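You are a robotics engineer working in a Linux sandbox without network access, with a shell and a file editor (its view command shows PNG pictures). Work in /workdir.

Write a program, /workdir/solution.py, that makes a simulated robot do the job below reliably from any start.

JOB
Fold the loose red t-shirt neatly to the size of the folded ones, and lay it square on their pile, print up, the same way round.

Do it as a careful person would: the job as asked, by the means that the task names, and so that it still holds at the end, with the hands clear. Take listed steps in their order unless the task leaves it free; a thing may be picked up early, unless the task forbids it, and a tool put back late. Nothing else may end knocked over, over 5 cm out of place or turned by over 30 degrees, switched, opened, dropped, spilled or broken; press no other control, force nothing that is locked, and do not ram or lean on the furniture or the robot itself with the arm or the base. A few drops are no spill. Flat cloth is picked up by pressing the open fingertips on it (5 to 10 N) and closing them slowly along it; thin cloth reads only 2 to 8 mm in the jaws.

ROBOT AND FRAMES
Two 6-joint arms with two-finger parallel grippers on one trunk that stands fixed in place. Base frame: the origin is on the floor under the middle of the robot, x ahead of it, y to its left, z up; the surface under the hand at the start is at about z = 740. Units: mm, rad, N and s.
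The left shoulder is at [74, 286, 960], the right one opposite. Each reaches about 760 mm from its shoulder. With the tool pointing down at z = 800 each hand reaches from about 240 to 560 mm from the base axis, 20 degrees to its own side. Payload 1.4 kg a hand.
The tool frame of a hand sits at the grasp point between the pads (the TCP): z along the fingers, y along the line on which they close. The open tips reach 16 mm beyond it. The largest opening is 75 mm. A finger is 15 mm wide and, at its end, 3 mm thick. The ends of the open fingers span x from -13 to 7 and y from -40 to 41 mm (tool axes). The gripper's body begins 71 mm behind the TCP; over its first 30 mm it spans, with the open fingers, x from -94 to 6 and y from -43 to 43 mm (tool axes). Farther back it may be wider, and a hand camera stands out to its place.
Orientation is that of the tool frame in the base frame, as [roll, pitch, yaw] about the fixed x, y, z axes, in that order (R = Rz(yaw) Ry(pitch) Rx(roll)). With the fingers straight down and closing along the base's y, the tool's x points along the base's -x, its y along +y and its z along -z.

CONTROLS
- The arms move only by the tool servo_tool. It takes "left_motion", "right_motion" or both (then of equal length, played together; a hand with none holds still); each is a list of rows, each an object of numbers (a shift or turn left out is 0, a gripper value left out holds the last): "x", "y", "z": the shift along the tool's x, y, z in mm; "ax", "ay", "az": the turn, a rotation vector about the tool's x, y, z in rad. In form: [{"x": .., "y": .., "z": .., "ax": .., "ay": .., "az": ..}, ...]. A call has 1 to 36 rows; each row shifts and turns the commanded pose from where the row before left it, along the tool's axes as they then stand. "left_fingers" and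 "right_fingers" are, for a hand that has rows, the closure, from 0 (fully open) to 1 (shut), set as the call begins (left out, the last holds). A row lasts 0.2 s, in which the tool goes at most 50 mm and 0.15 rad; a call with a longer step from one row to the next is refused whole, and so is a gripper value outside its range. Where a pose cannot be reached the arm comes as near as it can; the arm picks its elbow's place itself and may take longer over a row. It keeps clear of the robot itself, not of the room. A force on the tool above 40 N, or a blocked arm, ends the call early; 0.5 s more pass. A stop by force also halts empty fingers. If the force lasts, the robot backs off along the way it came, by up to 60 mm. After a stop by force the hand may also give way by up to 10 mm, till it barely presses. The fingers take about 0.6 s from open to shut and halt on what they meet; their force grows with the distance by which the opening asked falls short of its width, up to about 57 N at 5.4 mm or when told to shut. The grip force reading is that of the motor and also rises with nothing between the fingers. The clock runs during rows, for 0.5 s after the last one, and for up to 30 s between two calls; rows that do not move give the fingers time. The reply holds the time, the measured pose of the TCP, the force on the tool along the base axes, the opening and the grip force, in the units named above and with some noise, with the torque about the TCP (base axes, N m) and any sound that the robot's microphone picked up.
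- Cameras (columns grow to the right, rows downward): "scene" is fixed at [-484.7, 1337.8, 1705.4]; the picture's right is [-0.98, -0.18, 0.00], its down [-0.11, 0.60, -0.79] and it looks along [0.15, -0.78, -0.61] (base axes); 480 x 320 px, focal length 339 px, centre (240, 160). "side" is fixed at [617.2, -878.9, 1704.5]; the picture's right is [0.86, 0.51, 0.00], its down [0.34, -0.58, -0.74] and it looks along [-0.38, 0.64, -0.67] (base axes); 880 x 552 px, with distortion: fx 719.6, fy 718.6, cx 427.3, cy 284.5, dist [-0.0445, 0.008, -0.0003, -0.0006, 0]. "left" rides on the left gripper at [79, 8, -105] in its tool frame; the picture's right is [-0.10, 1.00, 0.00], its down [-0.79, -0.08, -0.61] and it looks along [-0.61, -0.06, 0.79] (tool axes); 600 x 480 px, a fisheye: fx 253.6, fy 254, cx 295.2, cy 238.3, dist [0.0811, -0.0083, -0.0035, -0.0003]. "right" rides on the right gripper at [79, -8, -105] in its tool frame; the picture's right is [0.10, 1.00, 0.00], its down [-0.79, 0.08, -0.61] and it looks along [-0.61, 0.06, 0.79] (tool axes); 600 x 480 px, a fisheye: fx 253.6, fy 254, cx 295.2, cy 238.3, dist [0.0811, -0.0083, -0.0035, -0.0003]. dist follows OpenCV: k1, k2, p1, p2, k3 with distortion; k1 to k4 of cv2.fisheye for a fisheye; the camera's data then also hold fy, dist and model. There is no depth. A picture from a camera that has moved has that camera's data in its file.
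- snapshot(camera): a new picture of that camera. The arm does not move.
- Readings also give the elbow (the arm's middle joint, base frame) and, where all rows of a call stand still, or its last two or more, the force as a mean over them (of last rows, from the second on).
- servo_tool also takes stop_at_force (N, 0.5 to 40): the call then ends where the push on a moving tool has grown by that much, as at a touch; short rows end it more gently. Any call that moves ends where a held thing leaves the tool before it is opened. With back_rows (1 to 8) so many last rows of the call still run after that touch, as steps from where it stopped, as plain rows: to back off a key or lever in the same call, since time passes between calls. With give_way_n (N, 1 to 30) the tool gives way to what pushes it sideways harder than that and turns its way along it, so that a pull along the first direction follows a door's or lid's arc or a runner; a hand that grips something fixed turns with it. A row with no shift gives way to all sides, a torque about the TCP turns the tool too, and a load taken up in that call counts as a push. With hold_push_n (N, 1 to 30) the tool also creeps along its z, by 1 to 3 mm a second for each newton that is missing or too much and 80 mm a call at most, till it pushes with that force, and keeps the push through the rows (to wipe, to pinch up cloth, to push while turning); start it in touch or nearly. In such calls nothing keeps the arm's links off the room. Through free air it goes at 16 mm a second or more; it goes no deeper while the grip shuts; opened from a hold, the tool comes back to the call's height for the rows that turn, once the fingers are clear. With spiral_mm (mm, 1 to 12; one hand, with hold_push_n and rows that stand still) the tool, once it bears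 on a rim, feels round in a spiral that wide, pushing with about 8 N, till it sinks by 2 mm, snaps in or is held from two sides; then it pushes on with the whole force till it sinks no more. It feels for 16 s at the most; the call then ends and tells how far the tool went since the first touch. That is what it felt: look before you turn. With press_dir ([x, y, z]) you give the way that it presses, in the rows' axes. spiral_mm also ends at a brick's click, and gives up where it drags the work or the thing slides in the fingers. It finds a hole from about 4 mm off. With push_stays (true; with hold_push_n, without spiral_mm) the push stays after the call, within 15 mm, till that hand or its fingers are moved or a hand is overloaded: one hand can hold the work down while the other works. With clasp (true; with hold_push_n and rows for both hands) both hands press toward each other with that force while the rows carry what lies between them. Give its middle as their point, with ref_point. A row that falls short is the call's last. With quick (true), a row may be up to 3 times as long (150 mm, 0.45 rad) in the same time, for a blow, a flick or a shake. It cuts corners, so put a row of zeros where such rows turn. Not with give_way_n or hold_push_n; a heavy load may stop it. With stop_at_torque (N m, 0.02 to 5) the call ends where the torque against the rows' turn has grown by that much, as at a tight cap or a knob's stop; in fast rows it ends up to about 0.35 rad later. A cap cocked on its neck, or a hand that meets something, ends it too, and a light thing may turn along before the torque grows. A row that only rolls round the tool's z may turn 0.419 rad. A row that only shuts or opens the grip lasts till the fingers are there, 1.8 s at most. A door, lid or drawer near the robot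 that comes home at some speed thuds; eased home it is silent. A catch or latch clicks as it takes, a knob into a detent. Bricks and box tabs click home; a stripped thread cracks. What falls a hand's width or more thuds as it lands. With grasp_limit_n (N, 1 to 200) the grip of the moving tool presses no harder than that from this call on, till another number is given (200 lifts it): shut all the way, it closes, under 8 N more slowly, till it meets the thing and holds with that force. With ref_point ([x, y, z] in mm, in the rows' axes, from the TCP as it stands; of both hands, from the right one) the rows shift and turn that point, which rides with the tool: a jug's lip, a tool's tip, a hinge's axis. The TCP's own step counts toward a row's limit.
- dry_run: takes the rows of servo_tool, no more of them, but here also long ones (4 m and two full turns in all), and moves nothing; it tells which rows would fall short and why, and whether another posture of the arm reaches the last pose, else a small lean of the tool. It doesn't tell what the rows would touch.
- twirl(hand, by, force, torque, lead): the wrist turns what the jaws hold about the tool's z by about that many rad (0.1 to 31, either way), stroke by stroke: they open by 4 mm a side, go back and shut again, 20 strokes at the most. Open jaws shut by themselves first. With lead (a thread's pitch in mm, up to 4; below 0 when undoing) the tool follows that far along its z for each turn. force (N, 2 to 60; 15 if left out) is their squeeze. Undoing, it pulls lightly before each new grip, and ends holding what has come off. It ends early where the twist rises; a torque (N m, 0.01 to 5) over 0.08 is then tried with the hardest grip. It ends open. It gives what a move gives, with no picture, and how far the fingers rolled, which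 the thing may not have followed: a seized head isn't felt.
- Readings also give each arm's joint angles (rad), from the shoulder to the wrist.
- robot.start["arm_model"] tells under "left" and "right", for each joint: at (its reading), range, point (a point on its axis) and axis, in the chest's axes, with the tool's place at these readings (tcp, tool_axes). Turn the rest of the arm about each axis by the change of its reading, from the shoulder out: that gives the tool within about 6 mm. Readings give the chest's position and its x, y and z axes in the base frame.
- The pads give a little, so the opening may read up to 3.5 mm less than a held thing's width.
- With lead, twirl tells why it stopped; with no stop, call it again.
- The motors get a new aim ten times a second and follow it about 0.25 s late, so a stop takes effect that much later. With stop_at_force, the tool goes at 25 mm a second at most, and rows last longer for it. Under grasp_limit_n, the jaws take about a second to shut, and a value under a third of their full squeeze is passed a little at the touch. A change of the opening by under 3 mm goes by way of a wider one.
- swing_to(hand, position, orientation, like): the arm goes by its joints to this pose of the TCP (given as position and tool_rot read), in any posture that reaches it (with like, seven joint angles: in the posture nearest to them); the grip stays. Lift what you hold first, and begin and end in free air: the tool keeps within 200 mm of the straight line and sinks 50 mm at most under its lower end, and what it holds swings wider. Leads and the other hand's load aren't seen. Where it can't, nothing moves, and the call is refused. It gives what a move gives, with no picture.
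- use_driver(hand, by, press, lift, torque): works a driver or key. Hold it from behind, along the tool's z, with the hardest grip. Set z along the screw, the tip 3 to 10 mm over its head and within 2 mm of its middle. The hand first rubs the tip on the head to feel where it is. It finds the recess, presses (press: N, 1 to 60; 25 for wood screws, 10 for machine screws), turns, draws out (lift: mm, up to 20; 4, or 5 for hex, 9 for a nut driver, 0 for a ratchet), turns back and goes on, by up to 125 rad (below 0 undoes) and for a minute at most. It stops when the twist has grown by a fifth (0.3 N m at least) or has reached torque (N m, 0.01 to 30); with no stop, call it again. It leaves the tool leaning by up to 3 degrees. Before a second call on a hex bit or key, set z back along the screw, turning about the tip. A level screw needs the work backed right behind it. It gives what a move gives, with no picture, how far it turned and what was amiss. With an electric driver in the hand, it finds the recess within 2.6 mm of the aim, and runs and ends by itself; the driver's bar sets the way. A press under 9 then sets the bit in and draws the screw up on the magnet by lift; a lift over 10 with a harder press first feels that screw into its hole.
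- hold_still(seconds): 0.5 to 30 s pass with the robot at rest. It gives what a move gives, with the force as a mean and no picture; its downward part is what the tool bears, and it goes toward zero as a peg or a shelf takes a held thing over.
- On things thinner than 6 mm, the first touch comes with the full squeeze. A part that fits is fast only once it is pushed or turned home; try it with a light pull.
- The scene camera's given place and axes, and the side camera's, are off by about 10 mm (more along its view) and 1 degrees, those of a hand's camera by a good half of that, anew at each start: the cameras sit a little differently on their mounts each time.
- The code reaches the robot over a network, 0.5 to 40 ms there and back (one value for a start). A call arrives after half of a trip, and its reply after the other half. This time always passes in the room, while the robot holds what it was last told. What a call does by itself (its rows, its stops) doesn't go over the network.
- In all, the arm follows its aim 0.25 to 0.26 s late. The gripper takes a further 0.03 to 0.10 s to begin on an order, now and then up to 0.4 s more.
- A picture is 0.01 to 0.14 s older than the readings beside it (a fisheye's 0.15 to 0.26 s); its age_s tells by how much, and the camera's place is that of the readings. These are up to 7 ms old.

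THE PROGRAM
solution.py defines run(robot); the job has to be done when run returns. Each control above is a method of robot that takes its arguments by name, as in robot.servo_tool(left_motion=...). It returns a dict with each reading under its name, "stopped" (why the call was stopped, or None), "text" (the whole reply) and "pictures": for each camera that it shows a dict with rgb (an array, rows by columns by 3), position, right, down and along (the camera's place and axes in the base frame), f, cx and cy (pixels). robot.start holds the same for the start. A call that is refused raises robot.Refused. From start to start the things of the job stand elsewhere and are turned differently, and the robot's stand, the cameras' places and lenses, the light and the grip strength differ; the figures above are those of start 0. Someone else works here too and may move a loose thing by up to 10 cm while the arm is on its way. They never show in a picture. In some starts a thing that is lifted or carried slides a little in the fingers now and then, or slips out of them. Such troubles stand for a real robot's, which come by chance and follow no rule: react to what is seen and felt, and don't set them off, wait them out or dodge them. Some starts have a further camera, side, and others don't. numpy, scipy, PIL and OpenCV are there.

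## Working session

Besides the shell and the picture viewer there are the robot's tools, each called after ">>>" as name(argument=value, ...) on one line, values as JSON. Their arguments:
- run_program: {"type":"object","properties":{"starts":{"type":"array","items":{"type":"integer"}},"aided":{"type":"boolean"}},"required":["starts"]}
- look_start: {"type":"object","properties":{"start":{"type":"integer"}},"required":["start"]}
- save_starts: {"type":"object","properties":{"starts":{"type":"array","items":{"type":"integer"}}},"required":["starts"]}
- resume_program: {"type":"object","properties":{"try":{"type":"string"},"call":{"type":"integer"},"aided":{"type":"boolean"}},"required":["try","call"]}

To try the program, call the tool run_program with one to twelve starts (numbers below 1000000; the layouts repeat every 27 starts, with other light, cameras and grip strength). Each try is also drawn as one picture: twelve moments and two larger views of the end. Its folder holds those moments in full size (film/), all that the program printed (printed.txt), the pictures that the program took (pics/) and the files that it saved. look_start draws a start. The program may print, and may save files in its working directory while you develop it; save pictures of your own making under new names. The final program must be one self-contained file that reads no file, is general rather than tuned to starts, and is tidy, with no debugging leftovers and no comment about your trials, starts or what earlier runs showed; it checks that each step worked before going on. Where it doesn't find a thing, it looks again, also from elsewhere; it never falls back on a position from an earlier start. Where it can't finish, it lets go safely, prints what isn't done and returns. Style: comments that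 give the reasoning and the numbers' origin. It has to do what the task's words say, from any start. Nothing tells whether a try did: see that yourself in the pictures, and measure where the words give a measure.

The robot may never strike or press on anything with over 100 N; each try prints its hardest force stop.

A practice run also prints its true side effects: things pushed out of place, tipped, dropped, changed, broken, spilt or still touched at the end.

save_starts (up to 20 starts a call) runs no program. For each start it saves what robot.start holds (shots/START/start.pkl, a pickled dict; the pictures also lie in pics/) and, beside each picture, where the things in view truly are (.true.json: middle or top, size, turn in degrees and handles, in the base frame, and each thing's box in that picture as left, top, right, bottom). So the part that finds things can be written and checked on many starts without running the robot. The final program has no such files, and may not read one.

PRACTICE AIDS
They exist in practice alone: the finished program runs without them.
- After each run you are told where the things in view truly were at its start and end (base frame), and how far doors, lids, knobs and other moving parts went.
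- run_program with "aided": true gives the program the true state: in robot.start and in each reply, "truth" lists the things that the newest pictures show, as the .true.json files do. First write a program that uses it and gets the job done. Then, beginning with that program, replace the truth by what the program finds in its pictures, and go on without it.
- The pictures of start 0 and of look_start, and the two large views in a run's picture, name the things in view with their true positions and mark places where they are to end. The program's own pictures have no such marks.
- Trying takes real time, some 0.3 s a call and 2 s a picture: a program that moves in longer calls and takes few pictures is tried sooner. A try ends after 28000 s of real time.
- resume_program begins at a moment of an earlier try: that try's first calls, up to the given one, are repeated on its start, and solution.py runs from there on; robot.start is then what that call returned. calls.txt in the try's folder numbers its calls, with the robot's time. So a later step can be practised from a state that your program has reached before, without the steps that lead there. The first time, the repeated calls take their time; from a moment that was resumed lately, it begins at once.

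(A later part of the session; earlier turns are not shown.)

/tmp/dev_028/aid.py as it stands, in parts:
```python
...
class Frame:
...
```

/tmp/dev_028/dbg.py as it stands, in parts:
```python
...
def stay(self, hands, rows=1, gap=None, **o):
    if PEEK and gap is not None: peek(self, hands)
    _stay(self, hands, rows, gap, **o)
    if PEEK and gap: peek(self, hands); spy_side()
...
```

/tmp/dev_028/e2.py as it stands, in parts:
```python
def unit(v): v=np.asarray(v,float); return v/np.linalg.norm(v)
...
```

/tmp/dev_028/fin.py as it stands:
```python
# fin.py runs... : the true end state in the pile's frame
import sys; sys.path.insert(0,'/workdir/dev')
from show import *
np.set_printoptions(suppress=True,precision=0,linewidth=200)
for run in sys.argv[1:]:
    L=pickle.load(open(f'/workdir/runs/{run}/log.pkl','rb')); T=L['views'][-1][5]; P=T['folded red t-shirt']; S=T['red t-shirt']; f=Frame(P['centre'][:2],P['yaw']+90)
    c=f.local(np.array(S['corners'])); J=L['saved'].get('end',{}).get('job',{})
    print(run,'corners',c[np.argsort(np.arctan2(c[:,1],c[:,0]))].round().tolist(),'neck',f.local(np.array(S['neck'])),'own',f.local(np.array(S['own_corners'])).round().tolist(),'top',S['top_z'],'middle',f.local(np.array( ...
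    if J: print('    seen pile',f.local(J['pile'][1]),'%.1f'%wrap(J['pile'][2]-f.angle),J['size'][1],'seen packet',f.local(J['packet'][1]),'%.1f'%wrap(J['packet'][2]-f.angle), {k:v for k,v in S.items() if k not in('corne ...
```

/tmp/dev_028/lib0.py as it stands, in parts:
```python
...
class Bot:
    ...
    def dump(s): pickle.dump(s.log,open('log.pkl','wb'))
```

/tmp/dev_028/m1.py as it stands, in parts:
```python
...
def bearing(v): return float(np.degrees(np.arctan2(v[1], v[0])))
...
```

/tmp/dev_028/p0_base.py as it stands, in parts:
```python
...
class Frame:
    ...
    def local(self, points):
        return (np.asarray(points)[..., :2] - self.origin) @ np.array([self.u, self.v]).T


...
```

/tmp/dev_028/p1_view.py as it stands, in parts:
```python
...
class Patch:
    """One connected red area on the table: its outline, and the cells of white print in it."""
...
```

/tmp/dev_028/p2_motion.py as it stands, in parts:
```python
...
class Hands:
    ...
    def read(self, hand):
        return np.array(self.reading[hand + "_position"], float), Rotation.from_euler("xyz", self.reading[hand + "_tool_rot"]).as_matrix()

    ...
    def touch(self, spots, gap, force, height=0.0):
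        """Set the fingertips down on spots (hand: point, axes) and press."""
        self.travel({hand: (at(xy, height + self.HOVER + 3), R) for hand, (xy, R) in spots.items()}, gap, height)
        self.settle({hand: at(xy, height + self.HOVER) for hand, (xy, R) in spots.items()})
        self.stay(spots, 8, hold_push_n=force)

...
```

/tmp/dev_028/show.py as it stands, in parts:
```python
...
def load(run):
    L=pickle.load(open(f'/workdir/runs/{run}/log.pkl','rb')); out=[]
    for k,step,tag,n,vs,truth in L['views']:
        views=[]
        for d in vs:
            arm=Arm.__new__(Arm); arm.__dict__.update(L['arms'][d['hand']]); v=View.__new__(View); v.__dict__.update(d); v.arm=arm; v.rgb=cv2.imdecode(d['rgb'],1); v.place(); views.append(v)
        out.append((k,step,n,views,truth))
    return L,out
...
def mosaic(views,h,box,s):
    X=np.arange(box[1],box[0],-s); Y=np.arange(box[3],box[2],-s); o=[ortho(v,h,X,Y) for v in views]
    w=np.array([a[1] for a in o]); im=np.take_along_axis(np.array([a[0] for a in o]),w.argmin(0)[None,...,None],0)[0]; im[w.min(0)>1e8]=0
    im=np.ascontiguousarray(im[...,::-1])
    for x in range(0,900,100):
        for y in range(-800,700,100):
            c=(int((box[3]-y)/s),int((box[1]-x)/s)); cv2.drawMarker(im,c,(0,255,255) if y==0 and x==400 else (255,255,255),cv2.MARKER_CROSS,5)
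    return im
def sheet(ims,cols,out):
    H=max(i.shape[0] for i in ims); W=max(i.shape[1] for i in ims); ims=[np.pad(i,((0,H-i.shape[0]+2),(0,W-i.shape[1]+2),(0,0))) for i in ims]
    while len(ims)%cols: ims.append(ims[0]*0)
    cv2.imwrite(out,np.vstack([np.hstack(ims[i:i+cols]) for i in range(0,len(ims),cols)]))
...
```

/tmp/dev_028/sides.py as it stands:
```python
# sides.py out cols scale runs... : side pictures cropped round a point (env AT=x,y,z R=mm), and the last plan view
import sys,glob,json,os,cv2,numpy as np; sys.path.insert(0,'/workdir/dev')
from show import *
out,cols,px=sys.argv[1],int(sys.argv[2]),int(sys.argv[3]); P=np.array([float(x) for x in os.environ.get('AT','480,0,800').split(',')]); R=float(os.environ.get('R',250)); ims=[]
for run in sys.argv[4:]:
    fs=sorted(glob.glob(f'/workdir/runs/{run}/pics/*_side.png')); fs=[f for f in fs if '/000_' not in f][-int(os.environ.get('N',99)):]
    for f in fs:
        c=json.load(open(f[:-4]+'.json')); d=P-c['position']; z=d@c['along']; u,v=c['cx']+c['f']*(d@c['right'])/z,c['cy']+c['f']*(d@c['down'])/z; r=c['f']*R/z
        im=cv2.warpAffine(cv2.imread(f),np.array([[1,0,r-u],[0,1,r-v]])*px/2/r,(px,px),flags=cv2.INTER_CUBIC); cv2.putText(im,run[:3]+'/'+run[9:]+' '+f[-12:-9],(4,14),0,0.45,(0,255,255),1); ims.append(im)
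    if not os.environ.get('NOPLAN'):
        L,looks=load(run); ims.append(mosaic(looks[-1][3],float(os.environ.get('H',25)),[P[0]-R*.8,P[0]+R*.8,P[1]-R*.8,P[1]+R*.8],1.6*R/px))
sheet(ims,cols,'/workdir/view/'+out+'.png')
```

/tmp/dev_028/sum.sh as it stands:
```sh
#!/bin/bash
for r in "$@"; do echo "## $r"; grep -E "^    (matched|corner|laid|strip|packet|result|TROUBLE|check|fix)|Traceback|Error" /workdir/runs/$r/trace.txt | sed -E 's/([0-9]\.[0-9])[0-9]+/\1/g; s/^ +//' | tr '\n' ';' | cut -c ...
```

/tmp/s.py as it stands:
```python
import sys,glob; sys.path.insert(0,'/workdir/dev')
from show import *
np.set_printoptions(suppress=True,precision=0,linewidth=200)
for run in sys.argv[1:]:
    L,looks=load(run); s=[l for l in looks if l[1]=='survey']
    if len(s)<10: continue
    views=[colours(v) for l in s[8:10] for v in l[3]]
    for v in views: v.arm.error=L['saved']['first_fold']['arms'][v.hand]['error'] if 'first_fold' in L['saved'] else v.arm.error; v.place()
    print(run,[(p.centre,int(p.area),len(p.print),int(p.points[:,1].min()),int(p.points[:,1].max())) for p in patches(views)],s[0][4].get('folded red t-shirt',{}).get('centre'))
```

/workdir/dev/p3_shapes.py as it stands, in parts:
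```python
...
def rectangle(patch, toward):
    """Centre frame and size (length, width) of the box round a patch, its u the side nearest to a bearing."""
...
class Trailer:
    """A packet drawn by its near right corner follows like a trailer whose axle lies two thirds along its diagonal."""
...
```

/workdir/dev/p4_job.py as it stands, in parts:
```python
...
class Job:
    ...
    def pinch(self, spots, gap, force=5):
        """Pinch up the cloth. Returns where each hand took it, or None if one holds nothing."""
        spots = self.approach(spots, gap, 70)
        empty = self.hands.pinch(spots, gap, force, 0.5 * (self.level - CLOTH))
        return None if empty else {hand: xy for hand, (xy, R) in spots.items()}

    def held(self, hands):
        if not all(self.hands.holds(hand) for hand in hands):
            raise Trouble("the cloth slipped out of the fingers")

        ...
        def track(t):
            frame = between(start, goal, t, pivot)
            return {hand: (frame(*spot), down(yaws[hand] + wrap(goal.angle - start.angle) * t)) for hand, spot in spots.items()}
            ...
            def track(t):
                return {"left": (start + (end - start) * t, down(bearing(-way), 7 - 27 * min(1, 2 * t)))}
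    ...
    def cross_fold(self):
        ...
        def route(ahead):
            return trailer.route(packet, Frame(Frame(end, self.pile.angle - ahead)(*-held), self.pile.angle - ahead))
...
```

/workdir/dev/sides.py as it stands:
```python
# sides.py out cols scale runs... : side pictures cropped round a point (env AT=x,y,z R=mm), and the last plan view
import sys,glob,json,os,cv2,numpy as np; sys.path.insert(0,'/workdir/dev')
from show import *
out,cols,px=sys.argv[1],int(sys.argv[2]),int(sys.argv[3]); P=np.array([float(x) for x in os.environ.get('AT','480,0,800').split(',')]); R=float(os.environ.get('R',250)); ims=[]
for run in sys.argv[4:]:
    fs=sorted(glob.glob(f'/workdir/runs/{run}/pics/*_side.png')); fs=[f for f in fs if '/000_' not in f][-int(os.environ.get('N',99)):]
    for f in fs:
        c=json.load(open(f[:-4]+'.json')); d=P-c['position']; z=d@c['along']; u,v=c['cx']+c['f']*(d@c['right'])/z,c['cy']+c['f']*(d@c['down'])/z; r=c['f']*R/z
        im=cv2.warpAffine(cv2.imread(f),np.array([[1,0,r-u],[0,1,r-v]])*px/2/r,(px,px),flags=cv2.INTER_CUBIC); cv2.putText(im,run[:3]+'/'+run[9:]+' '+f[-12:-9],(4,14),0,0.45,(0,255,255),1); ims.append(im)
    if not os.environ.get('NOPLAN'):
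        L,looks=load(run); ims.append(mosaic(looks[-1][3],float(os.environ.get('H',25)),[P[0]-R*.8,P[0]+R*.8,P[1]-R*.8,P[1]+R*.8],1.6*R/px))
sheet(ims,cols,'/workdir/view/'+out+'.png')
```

```bash
cd /workdir; R="029_start47 029_start77 029_start43"; bash dev/sum.sh $R; python3 dev/fin.py $R; for r in $R; do grep -E "^    model" runs/$r/trace.txt; done; python3 dev/head.py $R | cut -c1-170; bash dev/row.sh $R
```

```text
## 029_start47
matched 546.0;matched right 510.0;matched right 630.0;corner 105.6;corner 5.9;laid 633.0 half 191.6;matched 633.0 neck 96.6 skew 1.0;strip [436.9 202.5];strip [436.7 201.8];packet [214.9 219.6];result [ 3.4 -7.7] 4.3 [220.6 212.4] [216.4 182.2];

take_shoulder r3.4 ;take_hem l3.8 ;second_fold l2.2 r1.6 ;cross_fold l3.4 ;cross_fold r3.8 ;put_on_pile r7.0 ;
## 029_start77
matched 570.0;matched right 543.0;matched right 612.0;corner 111.5;corner 8.9;laid 828.0 half 184.3;matched 828.0 neck 92.5 skew 1.2;strip [433.7 196.5];strip [432.7 195.6];packet [220.  219.8];result [-4.6  5.6] 9.0 [217.6 200.1] [213.6 181.6];

take_shoulder r3.2 ;take_hem l3.5 ;second_fold l2.3 r2.0 ;cross_fold l3.8 ;cross_fold r3.8 ;put_on_pile r5.8 ;
## 029_start43
matched 621.0;matched right 606.0;matched right 621.0;corner 105.6;corner 0.4;laid 759.0 half 189.6;matched 759.0 neck 90.2 skew 1.6;strip [433.4 190.1];strip [433.8 189.6];packet [221.7 202.9];result [3.2 1.2] 4.4 [218.3 194.2] [215.2 182.1];

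take_shoulder r3.5 ;take_hem l3.5 ;second_fold l2.2 r1.9 ;cross_fold l3.8 ;cross_fold r4.8 ;put_on_pile r5.8 ;
029_start47 corners [[-88.0, -111.0], [110.0, -84.0], [98.0, 102.0], [-107.0, 80.0]] neck [91. -3.] own [[100.0, 50.0], [94.0, -19.0], [26.0, 37.0], [38.0, -20.0]] top 822.0 middle [-4. -6.]
    seen pile [-3. -5.] 0.4 [216. 182.] seen packet [  1. -13.] 4.8 {'lies_open': 0.29}
029_start77 corners [[-91.0, -101.0], [102.0, -66.0], [72.0, 116.0], [-124.0, 83.0]] neck [81. 34.] own [[77.0, 74.0], [83.0, -0.0], [7.0, 69.0], [18.0, -18.0]] top 817.0 middle [-18.   9.]
    seen pile [-4. -1.] 0.5 [214. 182.] seen packet [-9.  4.] 9.6 {'lies_open': 0.28}
029_start43 corners [[-90.0, -92.0], [101.0, -80.0], [95.0, 100.0], [-110.0, 77.0]] neck [99. 15.] own [[95.0, 43.0], [88.0, -10.0], [43.0, 47.0], [41.0, -39.0]] top 822.0 middle [-2. -0.]
    seen pile [-5. -1.] -1.5 [215. 182.] seen packet [-2.  0.] 2.9 {'lies_open': 0.26}
    model [ 639.9 -118.1] 51.0 seen [ 641.4 -145.1] 49.7 279.0 342 start 9.4 tip [-13.2  -5.8] [214.9 219.6]
    model [ 616.6 -267. ] 31.5 seen [ 611.6 -296.1] 27.5 261.0 342 start 9.4 tip [-12.2  -1.4] [214.9 219.6]
    model [ 591.3 -229.1] 34.3 seen [ 570.  -257.2] 31.9 267.0 348 start 13.5 tip [-11.3  -1.5] [220.  219.8]
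    model [ 519.  -376.1] 17.2 seen [ 489.1 -402.8] 17.0 240.0 348 start 13.5 tip [-6.5 -2.6] [220.  219.8]
    model [607.3 -45.7] 41.8 seen [593.7 -81.4] 40.2 315.0 366 start 12.7 tip [-8.4 -4.7] [221.7 202.9]
    model [ 553.3 -187. ] 22.6 seen [ 527.6 -217.8] 22.9 237.0 366 start 12.7 tip [-8.8 -1.6] [221.7 202.9]
029_start47 pile [513.0, -401.0] 0.0 ['[ 639.9 -118.1] 51.0 s', '[ 616.6 -267. ] 31.5 s']
   159 grip [-3. 12.] centre [ 83. 418.] turn all 0.0 rear 0.0 edges [10, 11, 6, 8] [[-27.0, 497.0], [8.0, 305.0], [196.0, 341.0], [177.0, 525.0]]
   170 grip [  8. 321.] centre [ 82. 418.] turn all -0.6 rear 0.0 edges [10, 9, 6, 8] [[-27.0, 497.0], [7.0, 312.0], [196.0, 341.0], [177.0, 525.0]]
   176 grip  centre [133. 257.] turn all 35.5 rear 38.7 edges [-39, 37, 45, -43] [[-1.0, 250.0], [119.0, 153.0], [271.0, 267.0], [139.0, 400.0]]
   180 grip  centre [ 99. 109.] turn all 15.1 rear 17.2 edges [33, 16, 22, 26] [[-28.0, 147.0], [58.0, 14.0], [228.0, 64.0], [157.0, 238.0]]
   186 grip [-76. -87.] centre [-4. -6.] turn all -3.3 rear -2.2 edges [8, 5, 4, 6] [[-107.0, 80.0], [-81.0, -100.0], [110.0, -84.0], [98.0, 102.0]]
   188 grip [-76. -89.] centre [-4. -6.] turn all -3.0 rear -2.2 edges [6, 7, 4, 6] [[-107.0, 80.0], [-86.0, -109.0], [110.0, -84.0], [98.0, 103.0]]
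029_start77 pile [412.0, -532.0] 5.0 ['[ 591.3 -229.1] 34.3 s', '[ 519.  -376.1] 17.2 s']
   163 grip [ 2. 16.] centre [245. 535.] turn all 0.0 rear 0.0 edges [10, 6, 5, 7] [[134.0, 607.0], [166.0, 425.0], [356.0, 447.0], [341.0, 634.0]]
   180 grip  centre [186. 265.] turn all 20.7 rear 20.9 edges [39, 20, 26, 29] [[57.0, 291.0], [161.0, 163.0], [321.0, 222.0], [239.0, 391.0]]
   184 grip  centre [ 90. 129.] turn all 10.6 rear 10.9 edges [31, 8, 15, 20] [[-34.0, 172.0], [48.0, 35.0], [211.0, 58.0], [162.0, 242.0]]
   188 grip [-92. -84.] centre [-18.   8.] turn all 2.9 rear 3.4 edges [13, 9, 9, 11] [[-129.0, 76.0], [-88.0, -98.0], [102.0, -66.0], [72.0, 116.0]]
   190 grip [-93. -85.] centre [-18.   9.] turn all 2.0 rear 1.9 edges [10, 10, 9, 10] [[-124.0, 83.0], [-91.0, -101.0], [102.0, -66.0], [72.0, 116.0]]
029_start43 pile [427.0, -305.0] -6.0 ['[607.3 -45.7] 41.8 see', '[ 553.3 -187. ] 22.6 s']
   159 grip [-5. 12.] centre [130. 382.] turn all 0.0 rear 0.0 edges [20, 16, 14, 19] [[9.0, 433.0], [67.0, 269.0], [245.0, 320.0], [199.0, 500.0]]
   176 grip  centre [149. 251.] turn all 28.3 rear 29.4 edges [-34, 38, 44, -42] [[18.0, 236.0], [144.0, 150.0], [280.0, 255.0], [151.0, 386.0]]
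   180 grip  centre [ 98. 108.] turn all 11.0 rear 11.1 edges [41, 19, 26, 31] [[-31.0, 130.0], [70.0, 14.0], [219.0, 65.0], [139.0, 233.0]]
   184 grip [-89. -85.] centre [-3. -0.] turn all -13.4 rear -12.4 edges [8, 2, 2, 7] [[-110.0, 77.0], [-87.0, -86.0], [101.0, -80.0], [95.0, 100.0]]
   186 grip [-89. -85.] centre [-2. -0.] turn all -13.1 rear -12.4 edges [7, 4, 2, 7] [[-110.0, 77.0], [-90.0, -92.0], [101.0, -80.0], [95.0, 100.0]]
```

View /workdir/view/a.png

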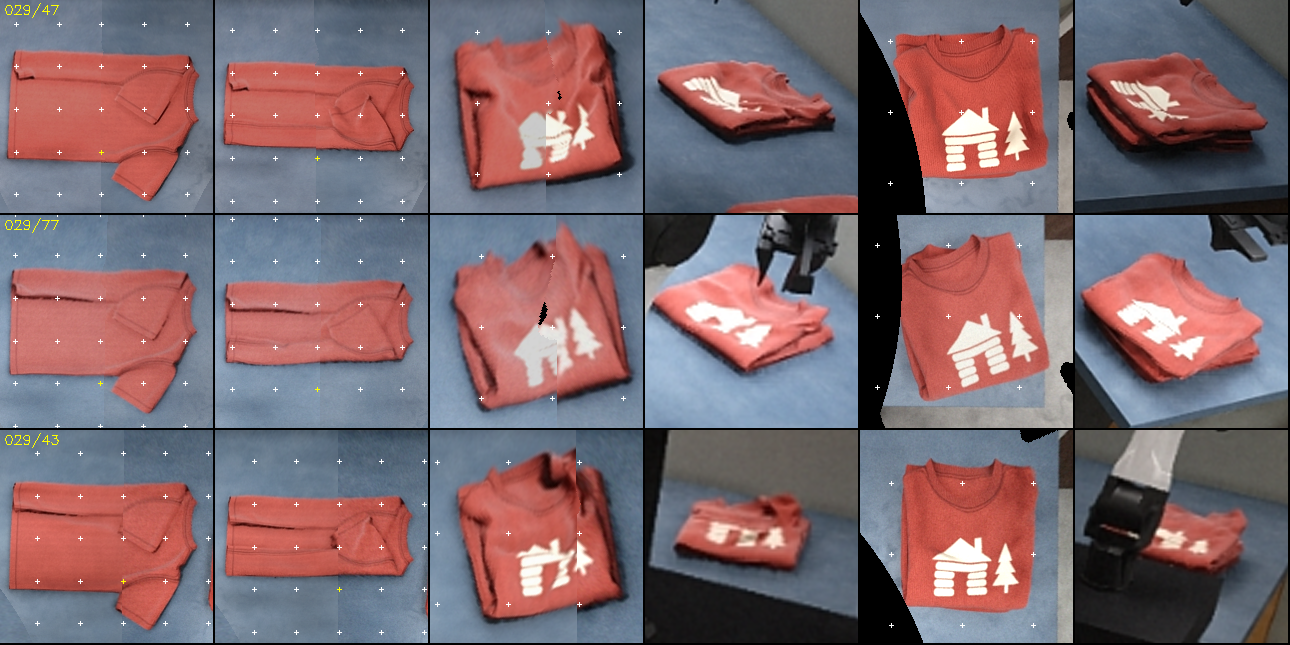

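```bash
cd /workdir; head -c 600 runs/029_start47/calls.txt; echo; tail -n 25 runs/029_start47/calls.txt | cut -c1-200; for r in 029_start47 029_start77 029_start43 028_start16 025_start21 025_start9 022_start37; do echo $r; sed -n '/== put_on_pile/,$p' runs/$r/trace.txt | grep -E "drift|pinch.stay.stay|put_on_pile \| r|put_on_pile.settle" | sed -E 's/t=.*r= *[0-9]+ put_on_pile//; s/F\[.*\] //' | tr '\n' ';'; echo; done
```

```text
1 2.0 s servo_tool
2 2.5 s snapshot
3 2.5 s snapshot
4 4.6 s servo_tool
5 5.0 s snapshot
6 5.0 s snapshot
7 6.3 s servo_tool
8 6.7 s snapshot
9 6.7 s snapshot
10 9.4 s servo_tool
11 9.8 s snapshot
12 9.8 s snapshot
13 11.7 s servo_tool
14 12.1 s snapshot
15 12.1 s snapshot
16 16.0 s servo_tool
17 16.4 s snapshot
18 16.5 s snapshot
19 18.9 s servo_tool
20 19.4 s snapshot
21 19.4 s snapshot
22 21.2 s servo_tool
23 21.6 s snapshot
24 21.6 s snapshot
25 22.9 s servo_tool
26 23.3 s snapshot
27 23.3 s snapshot
28 24.6 s servo_tool
29 25.0 s snapshot
30 25.0 s snapshot
31 31.8 s servo_tool
32 32.2 s 
172 204.6 s servo_tool
173 205.8 s servo_tool
174 209.0 s servo_tool
175 210.9 s servo_tool
176 211.3 s snapshot
177 211.4 s snapshot
178 213.9 s servo_tool
179 215.0 s servo_tool
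180 215.4 s snapshot
181 215.5 s snapshot
182 218.5 s servo_tool
183 219.3 s servo_tool
184 220.0 s servo_tool
185 220.8 s servo_tool
186 221.2 s snapshot
187 222.1 s servo_tool
188 222.5 s snapshot
189 222.6 s snapshot
190 223.3 s servo_tool
191 225.4 s servo_tool
192 228.6 s servo_tool
193 229.0 s snapshot
194 233.1 s servo_tool
195 233.5 s snapshot
196 233.6 s snapshot
029_start47
    drift right [527.8 -91.1] [-5.  14.5];171 .pinch.pinch.stay.stay | r n1 [534 -61   7] off[11 12 -7] g7.0 ;173  | r n3 [526 -87  57] off[-12  -8 -13] g6.8 ;174  | r n13 [ 642 -235   64] off[-13  -5 -16] g6.5 ;178  | r n9 [ 581 -378   84] off[-12  -1 -15] g6.5 ;182  | r n12 [ 437 -491   59] off[-4 -1  0] g6.6 ;183 .settle | r n1 [ 437 -491   59] off[-7 -2  0] g6.6 ;184 .settle | r n1 [ 438 -491   59] off[-9 -3  1] g6.6 ;185 .settle | r n1 [ 438 -489   59] off[-11  -3   1] g6.6 ;190  | r n1 [ 419 -504   71] off[-11   0 -16] g35.5 ;
029_start77
    drift right [541.3 -95.5] [ 1.6 14. ];175 .pinch.pinch.stay.stay | r n1 [552 -67   6] off[ 8 12 -7] g5.8 ;177  | r n3 [543 -87  58] off[ -8  -5 -14] g5.5 ;178  | r n16 [ 556 -345   67] off[-11  -1 -15] g5.2 ;182  | r n10 [ 456 -482   89] off[ -6  -3 -13] g5.2 ;186  | r n12 [ 335 -627   59] off[-3 -4 -1] g5.2 ;187 .settle | r n1 [ 335 -625   57] off[-5 -5 -4] g5.2 ;192  | r n1 [ 317 -643   78] off[ -7  -4 -12] g36.2 ;
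029_start43
    drift right [527.9 -43.3] [-2.1 14.2];171 .pinch.pinch.stay.stay | r n1 [538 -16   6] off[15  8 -6] g5.8 ;173  | r n4 [527 -35  58] off[-10  -5 -14] g5.8 ;174  | r n9 [ 586 -157   67] off[ -8  -4 -16] g5.4 ;178  | r n9 [ 497 -286   91] off[ -9  -2 -11] g5.4 ;182  | r n13 [ 336 -374   58] off[-3 -6 -2] g5.4 ;183 .settle | r n1 [ 337 -371   58] off[-5 -7 -4] g5.4 ;188  | r n1 [ 309 -379   80] off[-13   0 -11] g36.5 ;
028_start16
    drift right [503.3 -35.4] [-0.1 16.2];173 .pinch.pinch.stay.stay | r n1 [514  -5   6] off[11 11 -7] g6.2 ;175  | r n3 [505 -27  51] off[ -8  -4 -15] g6.2 ;176  | r n10 [ 583 -159   57] off[-8 -5 -9] g5.9 ;180  | r n10 [ 504 -305   72] off[ -8  -2 -13] g5.9 ;184  | r n13 [ 326 -369   58] off[-3 -5 -2] g5.9 ;188 .settle | r n1 [ 326 -366   57] off[-5 -7 -5] g5.9 ;194  | r n1 [ 303 -374   81] off[ -8   0 -11] g35.9 ;
025_start21
    drift right [480.9 -16.2] [-1. 12.];164 .pinch.pinch.stay.stay | r n1 [491  10   8] off[10 11 -5] g6.5 ;166  | r n3 [483 -11  53] off[ -9  -6 -13] g6.3 ;167  | r n5 [491 -80  61] off[-6 -7 -5] g6.3 ;171  | r n11 [ 400 -250   79] off[ -7  -7 -10] g6.3 ;175  | r n12 [ 289 -396   59] off[-7 -5 -1] g6.3 ;179 .settle | r n1 [ 293 -393   59] off[-10  -7  -3] g6.3 ;180 .settle | r n1 [ 295 -391   58] off[-11  -6  -4] g6.3 ;186  | r n1 [ 282 -407   84] off[-10  -2  -8] g36.3 ;
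025_start9
    drift right [494.1 -80.3] [-2.7 12.1];196 .pinch.pinch.stay.stay | r n1 [506 -56   8] off[ 8  9 -4] g6.7 ;198  | r n3 [501 -73  54] off[ -4  -4 -11] g6.6 ;199  | r n10 [ 566 -201   59] off[-5 -2 -6] g6.4 ;203  | r n12 [ 486 -374   82] off[-7  0 -7] g6.4 ;207  | r n12 [ 348 -487   64] off[-4 -3  4] g6.4 ;211 .settle | r n1 [ 350 -486   61] off[-5 -6  4] g6.4 ;217  | r n1 [ 329 -494   80] off[-9  4 -7] g36.4 ;
022_start37
    drift right [467.7 -90.7] [-3.1  8.8];185 .pinch.pinch.stay.stay | r n1 [474 -72   3] off[ 9  8 -6] g3.7 ;187  | r n3 [476 -80  56] off[-4 -1 -9] g3.7 ;188  | r n13 [ 519 -270   63] off[-2 -3 -2] g3.7 ;192  | r n11 [ 436 -434   80] off[-8  4 -9] g3.7 ;196  | r n12 [ 326 -575   65] off[-2  0  7] g3.7 ;200 .settle | r n1 [ 327 -576   59] off[-2 -1  7] g3.7 ;206  | r n1 [ 312 -595   84] off[-3  0  2] g35.7 ;
```

```bash
cd /workdir; cat > dev/fit.py <<'E'
import sys; sys.path.insert(0,'/workdir/dev')
from show import *
from scipy.optimize import least_squares
np.set_printoptions(suppress=True,precision=1,linewidth=200)
D=[]
def nums(s): return np.array([float(x) for x in re.findall(r'-?\d+\.?\d*',s)])
for run in ('029_start47','029_start77','029_start43','028_start16','025_start21','025_start9'):
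    L=pickle.load(open(f'/workdir/runs/{run}/log.pkl','rb')); J=L['saved']['put_on_pile']['job']; E=L['saved']['end']['job']
    patch=Patch.__new__(Patch); patch.__dict__.update(J['patch'][1]); packet,size=rectangle(patch,bearing(patch.centre-patch.print.mean(0))); pile=Frame(*E['pile'][1:])
    tr=open(f'/workdir/runs/{run}/trace.txt').read().split('== put_on_pile')[1].split('\n')
    spot=nums([l for l in tr if 'drift' in l][0])[:2]; inward=unit(packet.u+packet.v); held=packet.local(spot+16*inward); T=Trailer(size)
    tip=lambda l: nums(l.split('| r n')[1])[1:4]
    g0=tip([l for l in tr if 'pinch.stay.stay' in l][0]); tips=[tip(l) for l in tr if 'put_on_pile | r' in l][:4]
    if run[:3]=='029':
        end=pile(4,1)+held[0]*pile.u+held[1]*pile.v; route=lambda a:T.route(packet,Frame(Frame(end,pile.angle-a)(*-held),pile.angle-a))
        first=route(3); track=np.array([f(*held) for f in T.frames(first)]); to_go=np.r_[np.cumsum(np.linalg.norm(np.diff(track[::-1],axis=0),axis=1))[::-1],0]
        stop=max(np.searchsorted(-to_go,-370),np.searchsorted(-to_go,100-to_go[0])); m=nums([l for l in tr if 'model' in l][0]); ahead=m[5]-m[2]+1.5
        sh=np.clip((np.arange(61)-stop)/(60-stop)*1.3,0,1)[:,None]; R=first+(route(ahead)-first)*sh**2*(3-2*sh)
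    else: R=T.route(packet,Frame(pile(2,0),pile.angle-(4 if run[:3]=='028' else 0)))
    frames=T.frames(R); track=np.array([f(*held) for f in frames])
    idx=[0]+[int(np.argmin(np.linalg.norm(track-(t[:2]+[7,3]),axis=1))) for t in tips[1:3]]+[60]
    lag=np.array([t[:2]-track[i] for t,i in zip(tips,idx)]); track=track+np.c_[np.interp(np.arange(61),idx,lag[:,0]),np.interp(np.arange(61),idx,lag[:,1])]
    vs=[v for v in L['views'] if v[1]=='put_on_pile']; P=vs[0][5]['folded red t-shirt']; f=Frame(P['centre'][:2],P['yaw']+90)
    X=[np.array(v[5]['red t-shirt']['corners']+[v[5]['red t-shirt']['neck'],v[5]['red t-shirt']['centre']])[:,:2] for v in vs]
    keep=[X[0]]
    for x in X:
        if np.linalg.norm(x[-1]-keep[-1][-1])>30: keep.append(x)
    keep[-1]=X[-1]
    def order(x,ang): 
        c=Frame(x[-1],ang).local(x[:4]); return np.vstack([x[:4][np.argsort(np.arctan2(c[:,1],c[:,0]))],x[4:]])
    keep=[order(x,frames[i].angle) for x,i in zip(keep,idx)]
    def turn_(x,i=[1,2,3,4]):
        a=keep[0][i]-keep[0][i].mean(0); b=x[i]-x[i].mean(0); return np.degrees(np.arctan2((a[:,0]*b[:,1]-a[:,1]*b[:,0]).sum(),(a*b).sum()))
    turns=[turn_(x) for x in keep[1:]]
    print(run,'seen',packet.origin,'%.1f'%packet.angle,size,'true c',keep[0][-1],'corner',packet.local(keep[0][0]),'g0',packet.local(g0),'held',held,'alpha %.1f'%(bearing(keep[0][-1]-g0[:2])-packet.angle),'lag',lag.round().tolist())
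    print('     turns',np.array(turns),'model',np.array([frames[i].angle-packet.angle for i in idx[1:]]),'grip->centre',np.array([[bearing(x[-1]-t[:2])-bearing(keep[0][-1]-g0[:2]),np.linalg.norm(x[-1]-t[:2])] for x,t in zip(keep[1:],tips[1:])]).T.tolist().__repr__() if 0 else np.array([[bearing(x[-1]-t[:2])-bearing(keep[0][-1]-g0[:2]),np.linalg.norm(x[-1]-t[:2])] for x,t in zip(keep[1:],tips[1:])]).T.ravel(),'%.0f'%np.linalg.norm(keep[0][-1]-g0[:2]))
    D.append(dict(run=run,g0=g0[:2],c=keep[0][-1],track=track,idx=idx,turns=turns,f=f,packet=packet,frames=frames,centres=[x[-1] for x in keep]))
pickle.dump([{k:(v.origin,v.angle) if isinstance(v,Frame) else v for k,v in d.items() if k!='frames'} for d in D],open('/tmp/fit.pkl','wb'))
def sim(d,p,fixed=None):
    L1,L2,b0,b1=p; a0=(bearing(d['c']-d['g0']) if fixed is None else d['packet'].angle+fixed)+b0; a=np.radians(a0); out=[]; prev=d['g0']
    for i,g in enumerate(d['track']):
        w=np.clip((330-np.linalg.norm(g-d['track'][-1]))/200,0,1); L=L1+(L2-L1)*w
        for k in range(4): s=(g-prev)/4; aa=a+np.radians(b1)*w; a-=(np.cos(aa)*s[1]-np.sin(aa)*s[0])/L
        prev=g
        if i in d['idx'][1:]: out.append(np.degrees(a)-a0)
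    return np.array(out)-d['turns']
for fixed in (None,45):
  for mask in ([1,1,1,1],[1,1,1,0]):
    r=least_squares(lambda p:np.r_[np.concatenate([sim(d,p*mask,fixed) for d in D]),p[3]*1e-3],[170,170,0,0.]); print(fixed,r.x); print(np.array([sim(d,r.x*mask,fixed) for d in D]).T)
E
python3 dev/fit.py
```

```text
029_start47 seen [599.7  15.1] 9.4 [214.9 219.6] true c [596.  17.] corner [-95.8 -96.8] g0 [-77.2 -64.4] held [-76.9 -81.8] alpha 42.2 lag [[-12.0, -8.0], [-13.0, -6.0], [-13.0, -1.0], [-4.0, -0.0]]
     turns [38.7 17.2 -2.2] model [41.6 22.2 -7.6] grip->centre [ 36.   18.7  -2.1  91.1  91.4 110.6] 100
029_start77 seen [612.9  17.1] 13.5 [220.  219.8] true c [609.  22.] corner [-96.8 -91. ] g0 [-78.8 -67.5] held [-84.6 -81.4] alpha 43.8 lag [[-7.0, -5.0], [-10.0, -1.0], [-6.0, -3.0], [-3.0, -4.0]]
     turns [20.9 10.9  1.9] model [20.5  3.7 -6.2] grip->centre [ 21.7  11.1   3.   94.7  92.5 117.3] 106
029_start43 seen [599.6  58. ] 12.7 [221.7 202.9] true c [596.  61.] corner [-98.3 -83.5] g0 [-76.4 -58.7] held [-80.9 -71.8] alpha 40.3 lag [[-10.0, -5.0], [-9.0, -4.0], [-9.0, -2.0], [-3.0, -5.0]]
     turns [ 29.4  11.1 -12.4] model [ 29.    9.9 -18.7] grip->centre [ 27.1  10.4 -15.2  87.3  87.2 112.6] 96
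028_start16 seen [589.2  60.7] 4.3 [222.3 207.9] true c [584.  65.] corner [-101.1  -88.4] g0 [-79.9 -59.9] held [-81.5 -78.1] alpha 40.7 lag [[-10.0, -3.0], [-7.0, -2.0], [-4.0, 2.0], [-5.0, -0.0]]
     turns [ 35.1  18.5 -16.3] model [ 36.8  19.8 -14.5] grip->centre [ 35.7  19.2 -14.7  93.2  96.6 111.1] 99
025_start21 seen [567.8  79.2] 2.4 [221.8 211.4] true c [558.  83.] corner [-99.9 -95. ] g0 [-79.6 -65.9] held [-79.5 -80.3] alpha 45.0 lag [[-9.0, -6.0], [-7.0, -4.0], [-6.0, -1.0], [-11.0, -5.0]]
     turns [18.  19.1 15.4] model [15.4 15.   9.4] grip->centre [ 20.2  18.5  13.   91.9  93.1 111.5] 99
025_start9 seen [579.9  12. ] 1.9 [224.2 201.8] true c [569.  13.] corner [-102.8  -88.7] g0 [-76.1 -65.6] held [-77.4 -78.1] alpha 45.7 lag [[-5.0, -4.0], [-7.0, -6.0], [-9.0, -0.0], [-8.0, -2.0]]
     turns [38.4 27.3  6.1] model [37.  24.8  3.5] grip->centre [ 39.2  25.7   5.5  90.1  94.  110. ] 93
None [174.8  77.8   1.3 -15. ]
[[ 3.7 -1.  -1.1  2.5 -2.2 -4.5]
 [ 8.  -3.7  0.7  4.1 -1.8 -4.9]
 [-1.3  1.  -2.2  2.   2.3 -2.5]]
None [205.6 128.7  -5.    0. ]
[[ 2.8  2.8 -1.4  1.2 -2.3 -5.6]
 [10.1 -0.8  3.   6.2 -1.9 -3.6]
 [-0.7 -3.2 -2.1  3.6 -4.  -4.4]]
45 [174.2 108.2  -0.9 -11.6]
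[[ 3.4 -0.2 -2.3  1.6 -1.4 -3.1]
 [ 7.6 -3.4 -1.3  2.5 -1.1 -2.8]
 [-0.6  0.2 -3.6  1.8  1.6  0.1]]
45 [196.2 147.5  -5.5   0. ]
[[ 2.9  2.6 -2.3  0.9 -1.5 -4. ]
 [ 9.1 -1.3  0.5  4.1 -1.2 -2. ]
 [-0.4 -2.9 -3.5  3.1 -3.  -1.5]]
```

```bash
cd /workdir; ls runs/029_start77/film | tail -4; cat dev/cf.sh | head -20; python3 - <<'E'
import sys,glob,json; sys.path.insert(0,'/workdir/dev')
from show import *
px=320; ims=[]
for run in ('029_start47','029_start77','029_start43'):
    L,looks=load(run)
    fs=[f for f in sorted(glob.glob(f'/workdir/runs/{run}/pics/*_side.png')) if '/000_' not in f]
    calls=[int(l.split()[-1]) for l in open(f'/workdir/runs/{run}/trace.txt') if 'side picture' in l]
    n0=L['saved']['put_on_pile']['n']; i=max(i for i,c in enumerate(calls) if c<=n0)
    for k,f in ((0,fs[i-1]),(0,fs[i]),(1,fs[-1])):
        P=[l for l in looks if l[1]=='put_on_pile'][-k][4]['red t-shirt']['centre']
        c=json.load(open(f[:-4]+'.json')); d=np.array(P)-c['position']; z=d@c['along']; u,v=c['cx']+c['f']*(d@c['right'])/z,c['cy']+c['f']*(d@c['down'])/z; r=c['f']*170/z
        ims.append(cv2.warpAffine(cv2.imread(f),np.array([[1,0,r-u],[0,1,r*.8-v]])*px/2/r,(px,int(px*.8)),flags=cv2.INTER_CUBIC))
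    v=looks[-1][3][0]; ims.append(mosaic([v],65,[P[0]-135,P[0]+135,P[1]-165,P[1]+165],330/px))
sheet(ims,4,'/workdir/view/a.png')
E
```

```text
08_156s.png
09_176s.png
10_208s.png
11_241s.png
#!/bin/bash
cd /workdir; r=${1:-$(ls runs | tail -1)}
sed -n '/== cross_fold/,/== put_on/p' runs/$r/trace.txt | grep -E "==|drift|cross_fold.pinch.*lift|cross_fold(.settle|.stay.stay)? \||strip \[|packet \[|TRUTH|TROUB" | sed -E 's/^ *[0-9]+ t= *[0-9.]+ r= *[0-9]+ (cross_fold.?)+//; s/off\[[^]]*\] //g' | cut -c1-330
read X Y < <(python3 -c "
import pickle;c=pickle.load(open('runs/$r/log.pkl','rb'))['views'][-1][5]['red t-shirt']['centre'];print(int(c[0]),int(c[1]))")
AT=$X,$Y,765 R=170 N=3 H=25 python3 dev/sides.py ${2:-a} 4 320 $r
```

View /workdir/view/a.png

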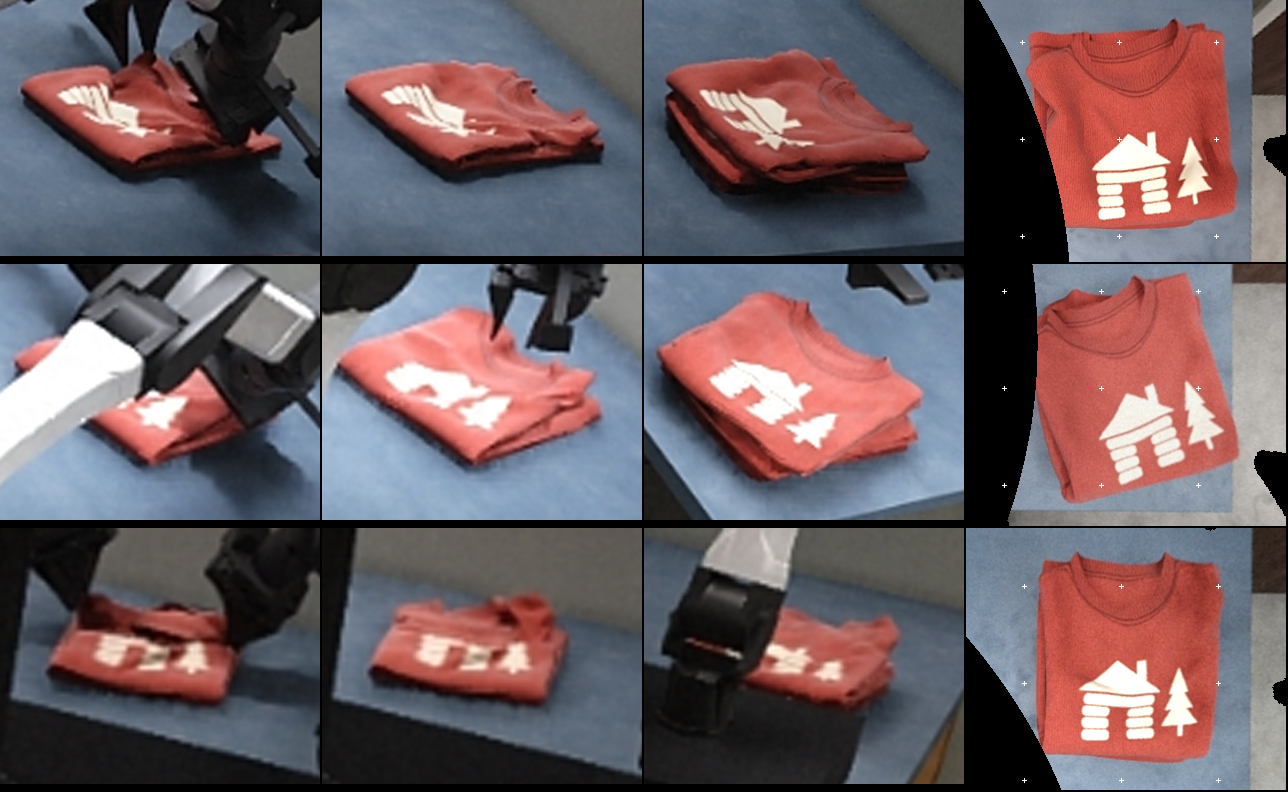

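```bash
cd /workdir; cat > dev/cross.py <<'E'
import sys; sys.path.insert(0,'/workdir/dev')
from show import *
np.set_printoptions(suppress=True,precision=0,linewidth=200)
for run in sys.argv[1:]:
    L=pickle.load(open(f'/workdir/runs/{run}/log.pkl','rb')); J=L['saved']['cross_fold']['job']; s=Frame(J['strip'][1],J['strip'][2]-180); print(run,s.origin,'%.1f'%s.angle); last=None
    for k,step,tag,n,views,T in L['views']:
        if step!='cross_fold': continue
        S=T['red t-shirt']; c=s.local(np.array(S['corners'])); m=s.local(np.array(S['centre'])); c=c[np.argsort(np.arctan2(*(c-m).T[::-1]))]
        if last is not None and np.abs(c-last).max()<3: continue
        last=c; print('  ',n,'corners',c.round().astype(int).tolist(),'neck',s.local(np.array(S['neck'])),'hem',s.local(np.array(S['own_corners'][:2])).round().astype(int).tolist(),'top',S['top_z']-740)
    for l in open(f'/workdir/runs/{run}/trace.txt').read().split('== cross_fold')[1].split('== put')[0].split('\n'):
        if re.search(r'cross_fold(.pinch.pinch.stay.stay|.pinch.pinch.touch.stay.stay)? \|',l): print('     ',l[:3],[(h,s.local(np.array([float(x) for x in p.split()])).round().astype(int).tolist()+[int(p.split()[2])]) for h,p in re.findall(r'\| ([lr]) n\d+ \[([^]]*)\]',l)])
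        if 'drift' in l: print('  ',l)
E
python3 dev/cross.py 029_start47 029_start77 029_start43 028_start16
```

```text
029_start47 [464.   8.] 4.0
   127 corners [[-212, -84], [205, -91], [216, 95], [-185, 104]] neck [-212.    1.] hem [[213, 48], [196, -27]] top 27.0
   137 corners [[-219, -75], [198, -88], [209, 98], [-183, 105]] neck [-210.   11.] hem [[206, 51], [189, -24]] top 41.0
   141 corners [[-218, -79], [198, -88], [208, 98], [-183, 105]] neck [-209.   10.] hem [[206, 51], [189, -24]] top 41.0
   148 corners [[52, -109], [240, -84], [230, 103], [26, 85]] neck [161.  -6.] hem [[233, 54], [225, -21]] top 54.0
   156 corners [[50, -107], [240, -85], [234, 100], [29, 87]] neck [225.   1.] hem [[236, 51], [228, -20]] top 42.0
       drift left [275.2  78.5] [-4.  -4.3]
      131 [('l', [-187, 79, 0])]
      133 [('l', [-176, 80, 1])]
      135 [('l', [-181, 82, 16])]
       drift right [270.3 -89.6] [-7.6 11.1]
      140 [('r', [-207, -70, 4])]
      142 [('r', [-196, -68, 5])]
      144 [('l', [-182, 84, 38]), ('r', [-197, -85, 39])]
      145 [('l', [97, 83, 65]), ('r', [109, -82, 64])]
      146 [('l', [166, 84, 32]), ('r', [185, -82, 32])]
      153 [('l', [197, 90, 16]), ('r', [215, -92, 15])]
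029_start77 [490.  11.] 7.0
   132 corners [[-211, -84], [209, -91], [213, 94], [-185, 94]] neck [-210.    2.] hem [[211, 50], [203, -29]] top 25.0
   141 corners [[-219, -68], [202, -91], [210, 95], [-180, 101]] neck [-203.   19.] hem [[205, 51], [198, -29]] top 34.0
   152 corners [[37, -109], [226, -96], [218, 90], [12, 72]] neck [151.   2.] hem [[216, 49], [216, -34]] top 52.0
       drift left [300.2  66.2] [-5.1 -5.7]
      135 [('l', [-185, 71, 4])]
      137 [('l', [-174, 70, 5])]
      139 [('l', [-180, 77, 17])]
       drift right [299.9 -91.1] [-8.3 16.4]
      144 [('r', [-207, -60, 5])]
      146 [('r', [-197, -59, 4])]
      148 [('l', [-184, 80, 35]), ('r', [-198, -75, 40])]
      149 [('l', [91, 80, 64]), ('r', [103, -74, 71])]
      150 [('l', [156, 77, 32]), ('r', [178, -76, 35])]
      157 [('l', [191, 84, 20]), ('r', [212, -86, 18])]
029_start43 [461.  59.] 2.5
   127 corners [[-210, -80], [207, -86], [214, 96], [-197, 91]] neck [-211.    3.] hem [[215, 39], [207, -24]] top 21.0
   136 corners [[-223, -61], [197, -84], [204, 99], [-192, 98]] neck [-210.   24.] hem [[203, 43], [197, -22]] top 39.0
   141 corners [[-216, -74], [197, -84], [204, 99], [-191, 99]] neck [-210.   23.] hem [[203, 43], [197, -22]] top 39.0
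   148 corners [[58, -106], [240, -82], [221, 102], [24, 65]] neck [152.  14.] hem [[229, 46], [230, -17]] top 67.0
       drift left [266.9 128.6] [-2.2 -2.9]
      130 [('l', [-192, 74, 4])]
      132 [('l', [-182, 74, 4])]
      134 [('l', [-188, 77, 17])]
       drift right [267.7 -26.3] [ 8.3 17.7]
      140 [('r', [-185, -61, 10])]
      142 [('r', [-182, -60, 8])]
      144 [('l', [-190, 79, 36]), ('r', [-191, -76, 42])]
      145 [('l', [97, 78, 54]), ('r', [105, -77, 70])]
      146 [('l', [167, 79, 40]), ('r', [172, -76, 34])]
      153 [('l', [199, 85, 26]), ('r', [206, -83, 20])]
028_start16 [465.  59.] 1.0
   127 corners [[-211, -87], [205, -90], [218, 93], [-199, 93]] neck [-214.    5.] hem [[215, 46], [200, -31]] top 23.0
   137 corners [[-227, -75], [191, -84], [202, 99], [-195, 97]] neck [-212.   17.] hem [[199, 52], [185, -26]] top 43.0
   141 corners [[-222, -79], [191, -84], [202, 99], [-195, 98]] neck [-211.   17.] hem [[199, 52], [185, -26]] top 43.0
   148 corners [[30, -95], [224, -82], [218, 105], [18, 95]] neck [158.   7.] hem [[220, 58], [211, -20]] top 66.0
   156 corners [[29, -94], [219, -89], [218, 105], [16, 95]] neck [214.   7.] hem [[220, 55], [211, -15]] top 39.0
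       drift left [272.5 137.4] [-3.3 -2.9]
      131 [('l', [-193, 77, 1])]
      133 [('l', [-182, 79, 3])]
      135 [('l', [-189, 77, 18])]
       drift right [268.4 -26.3] [-16.2  17.5]
      140 [('r', [-215, -63, 8])]
      142 [('r', [-207, -61, 8])]
      144 [('l', [-189, 79, 38]), ('r', [-194, -78, 38])]
      145 [('l', [105, 73, 70]), ('r', [101, -82, 65])]
      146 [('l', [163, 81, 29]), ('r', [173, -76, 32])]
      153 [('l', [194, 94, 17]), ('r', [209, -89, 18])]
```

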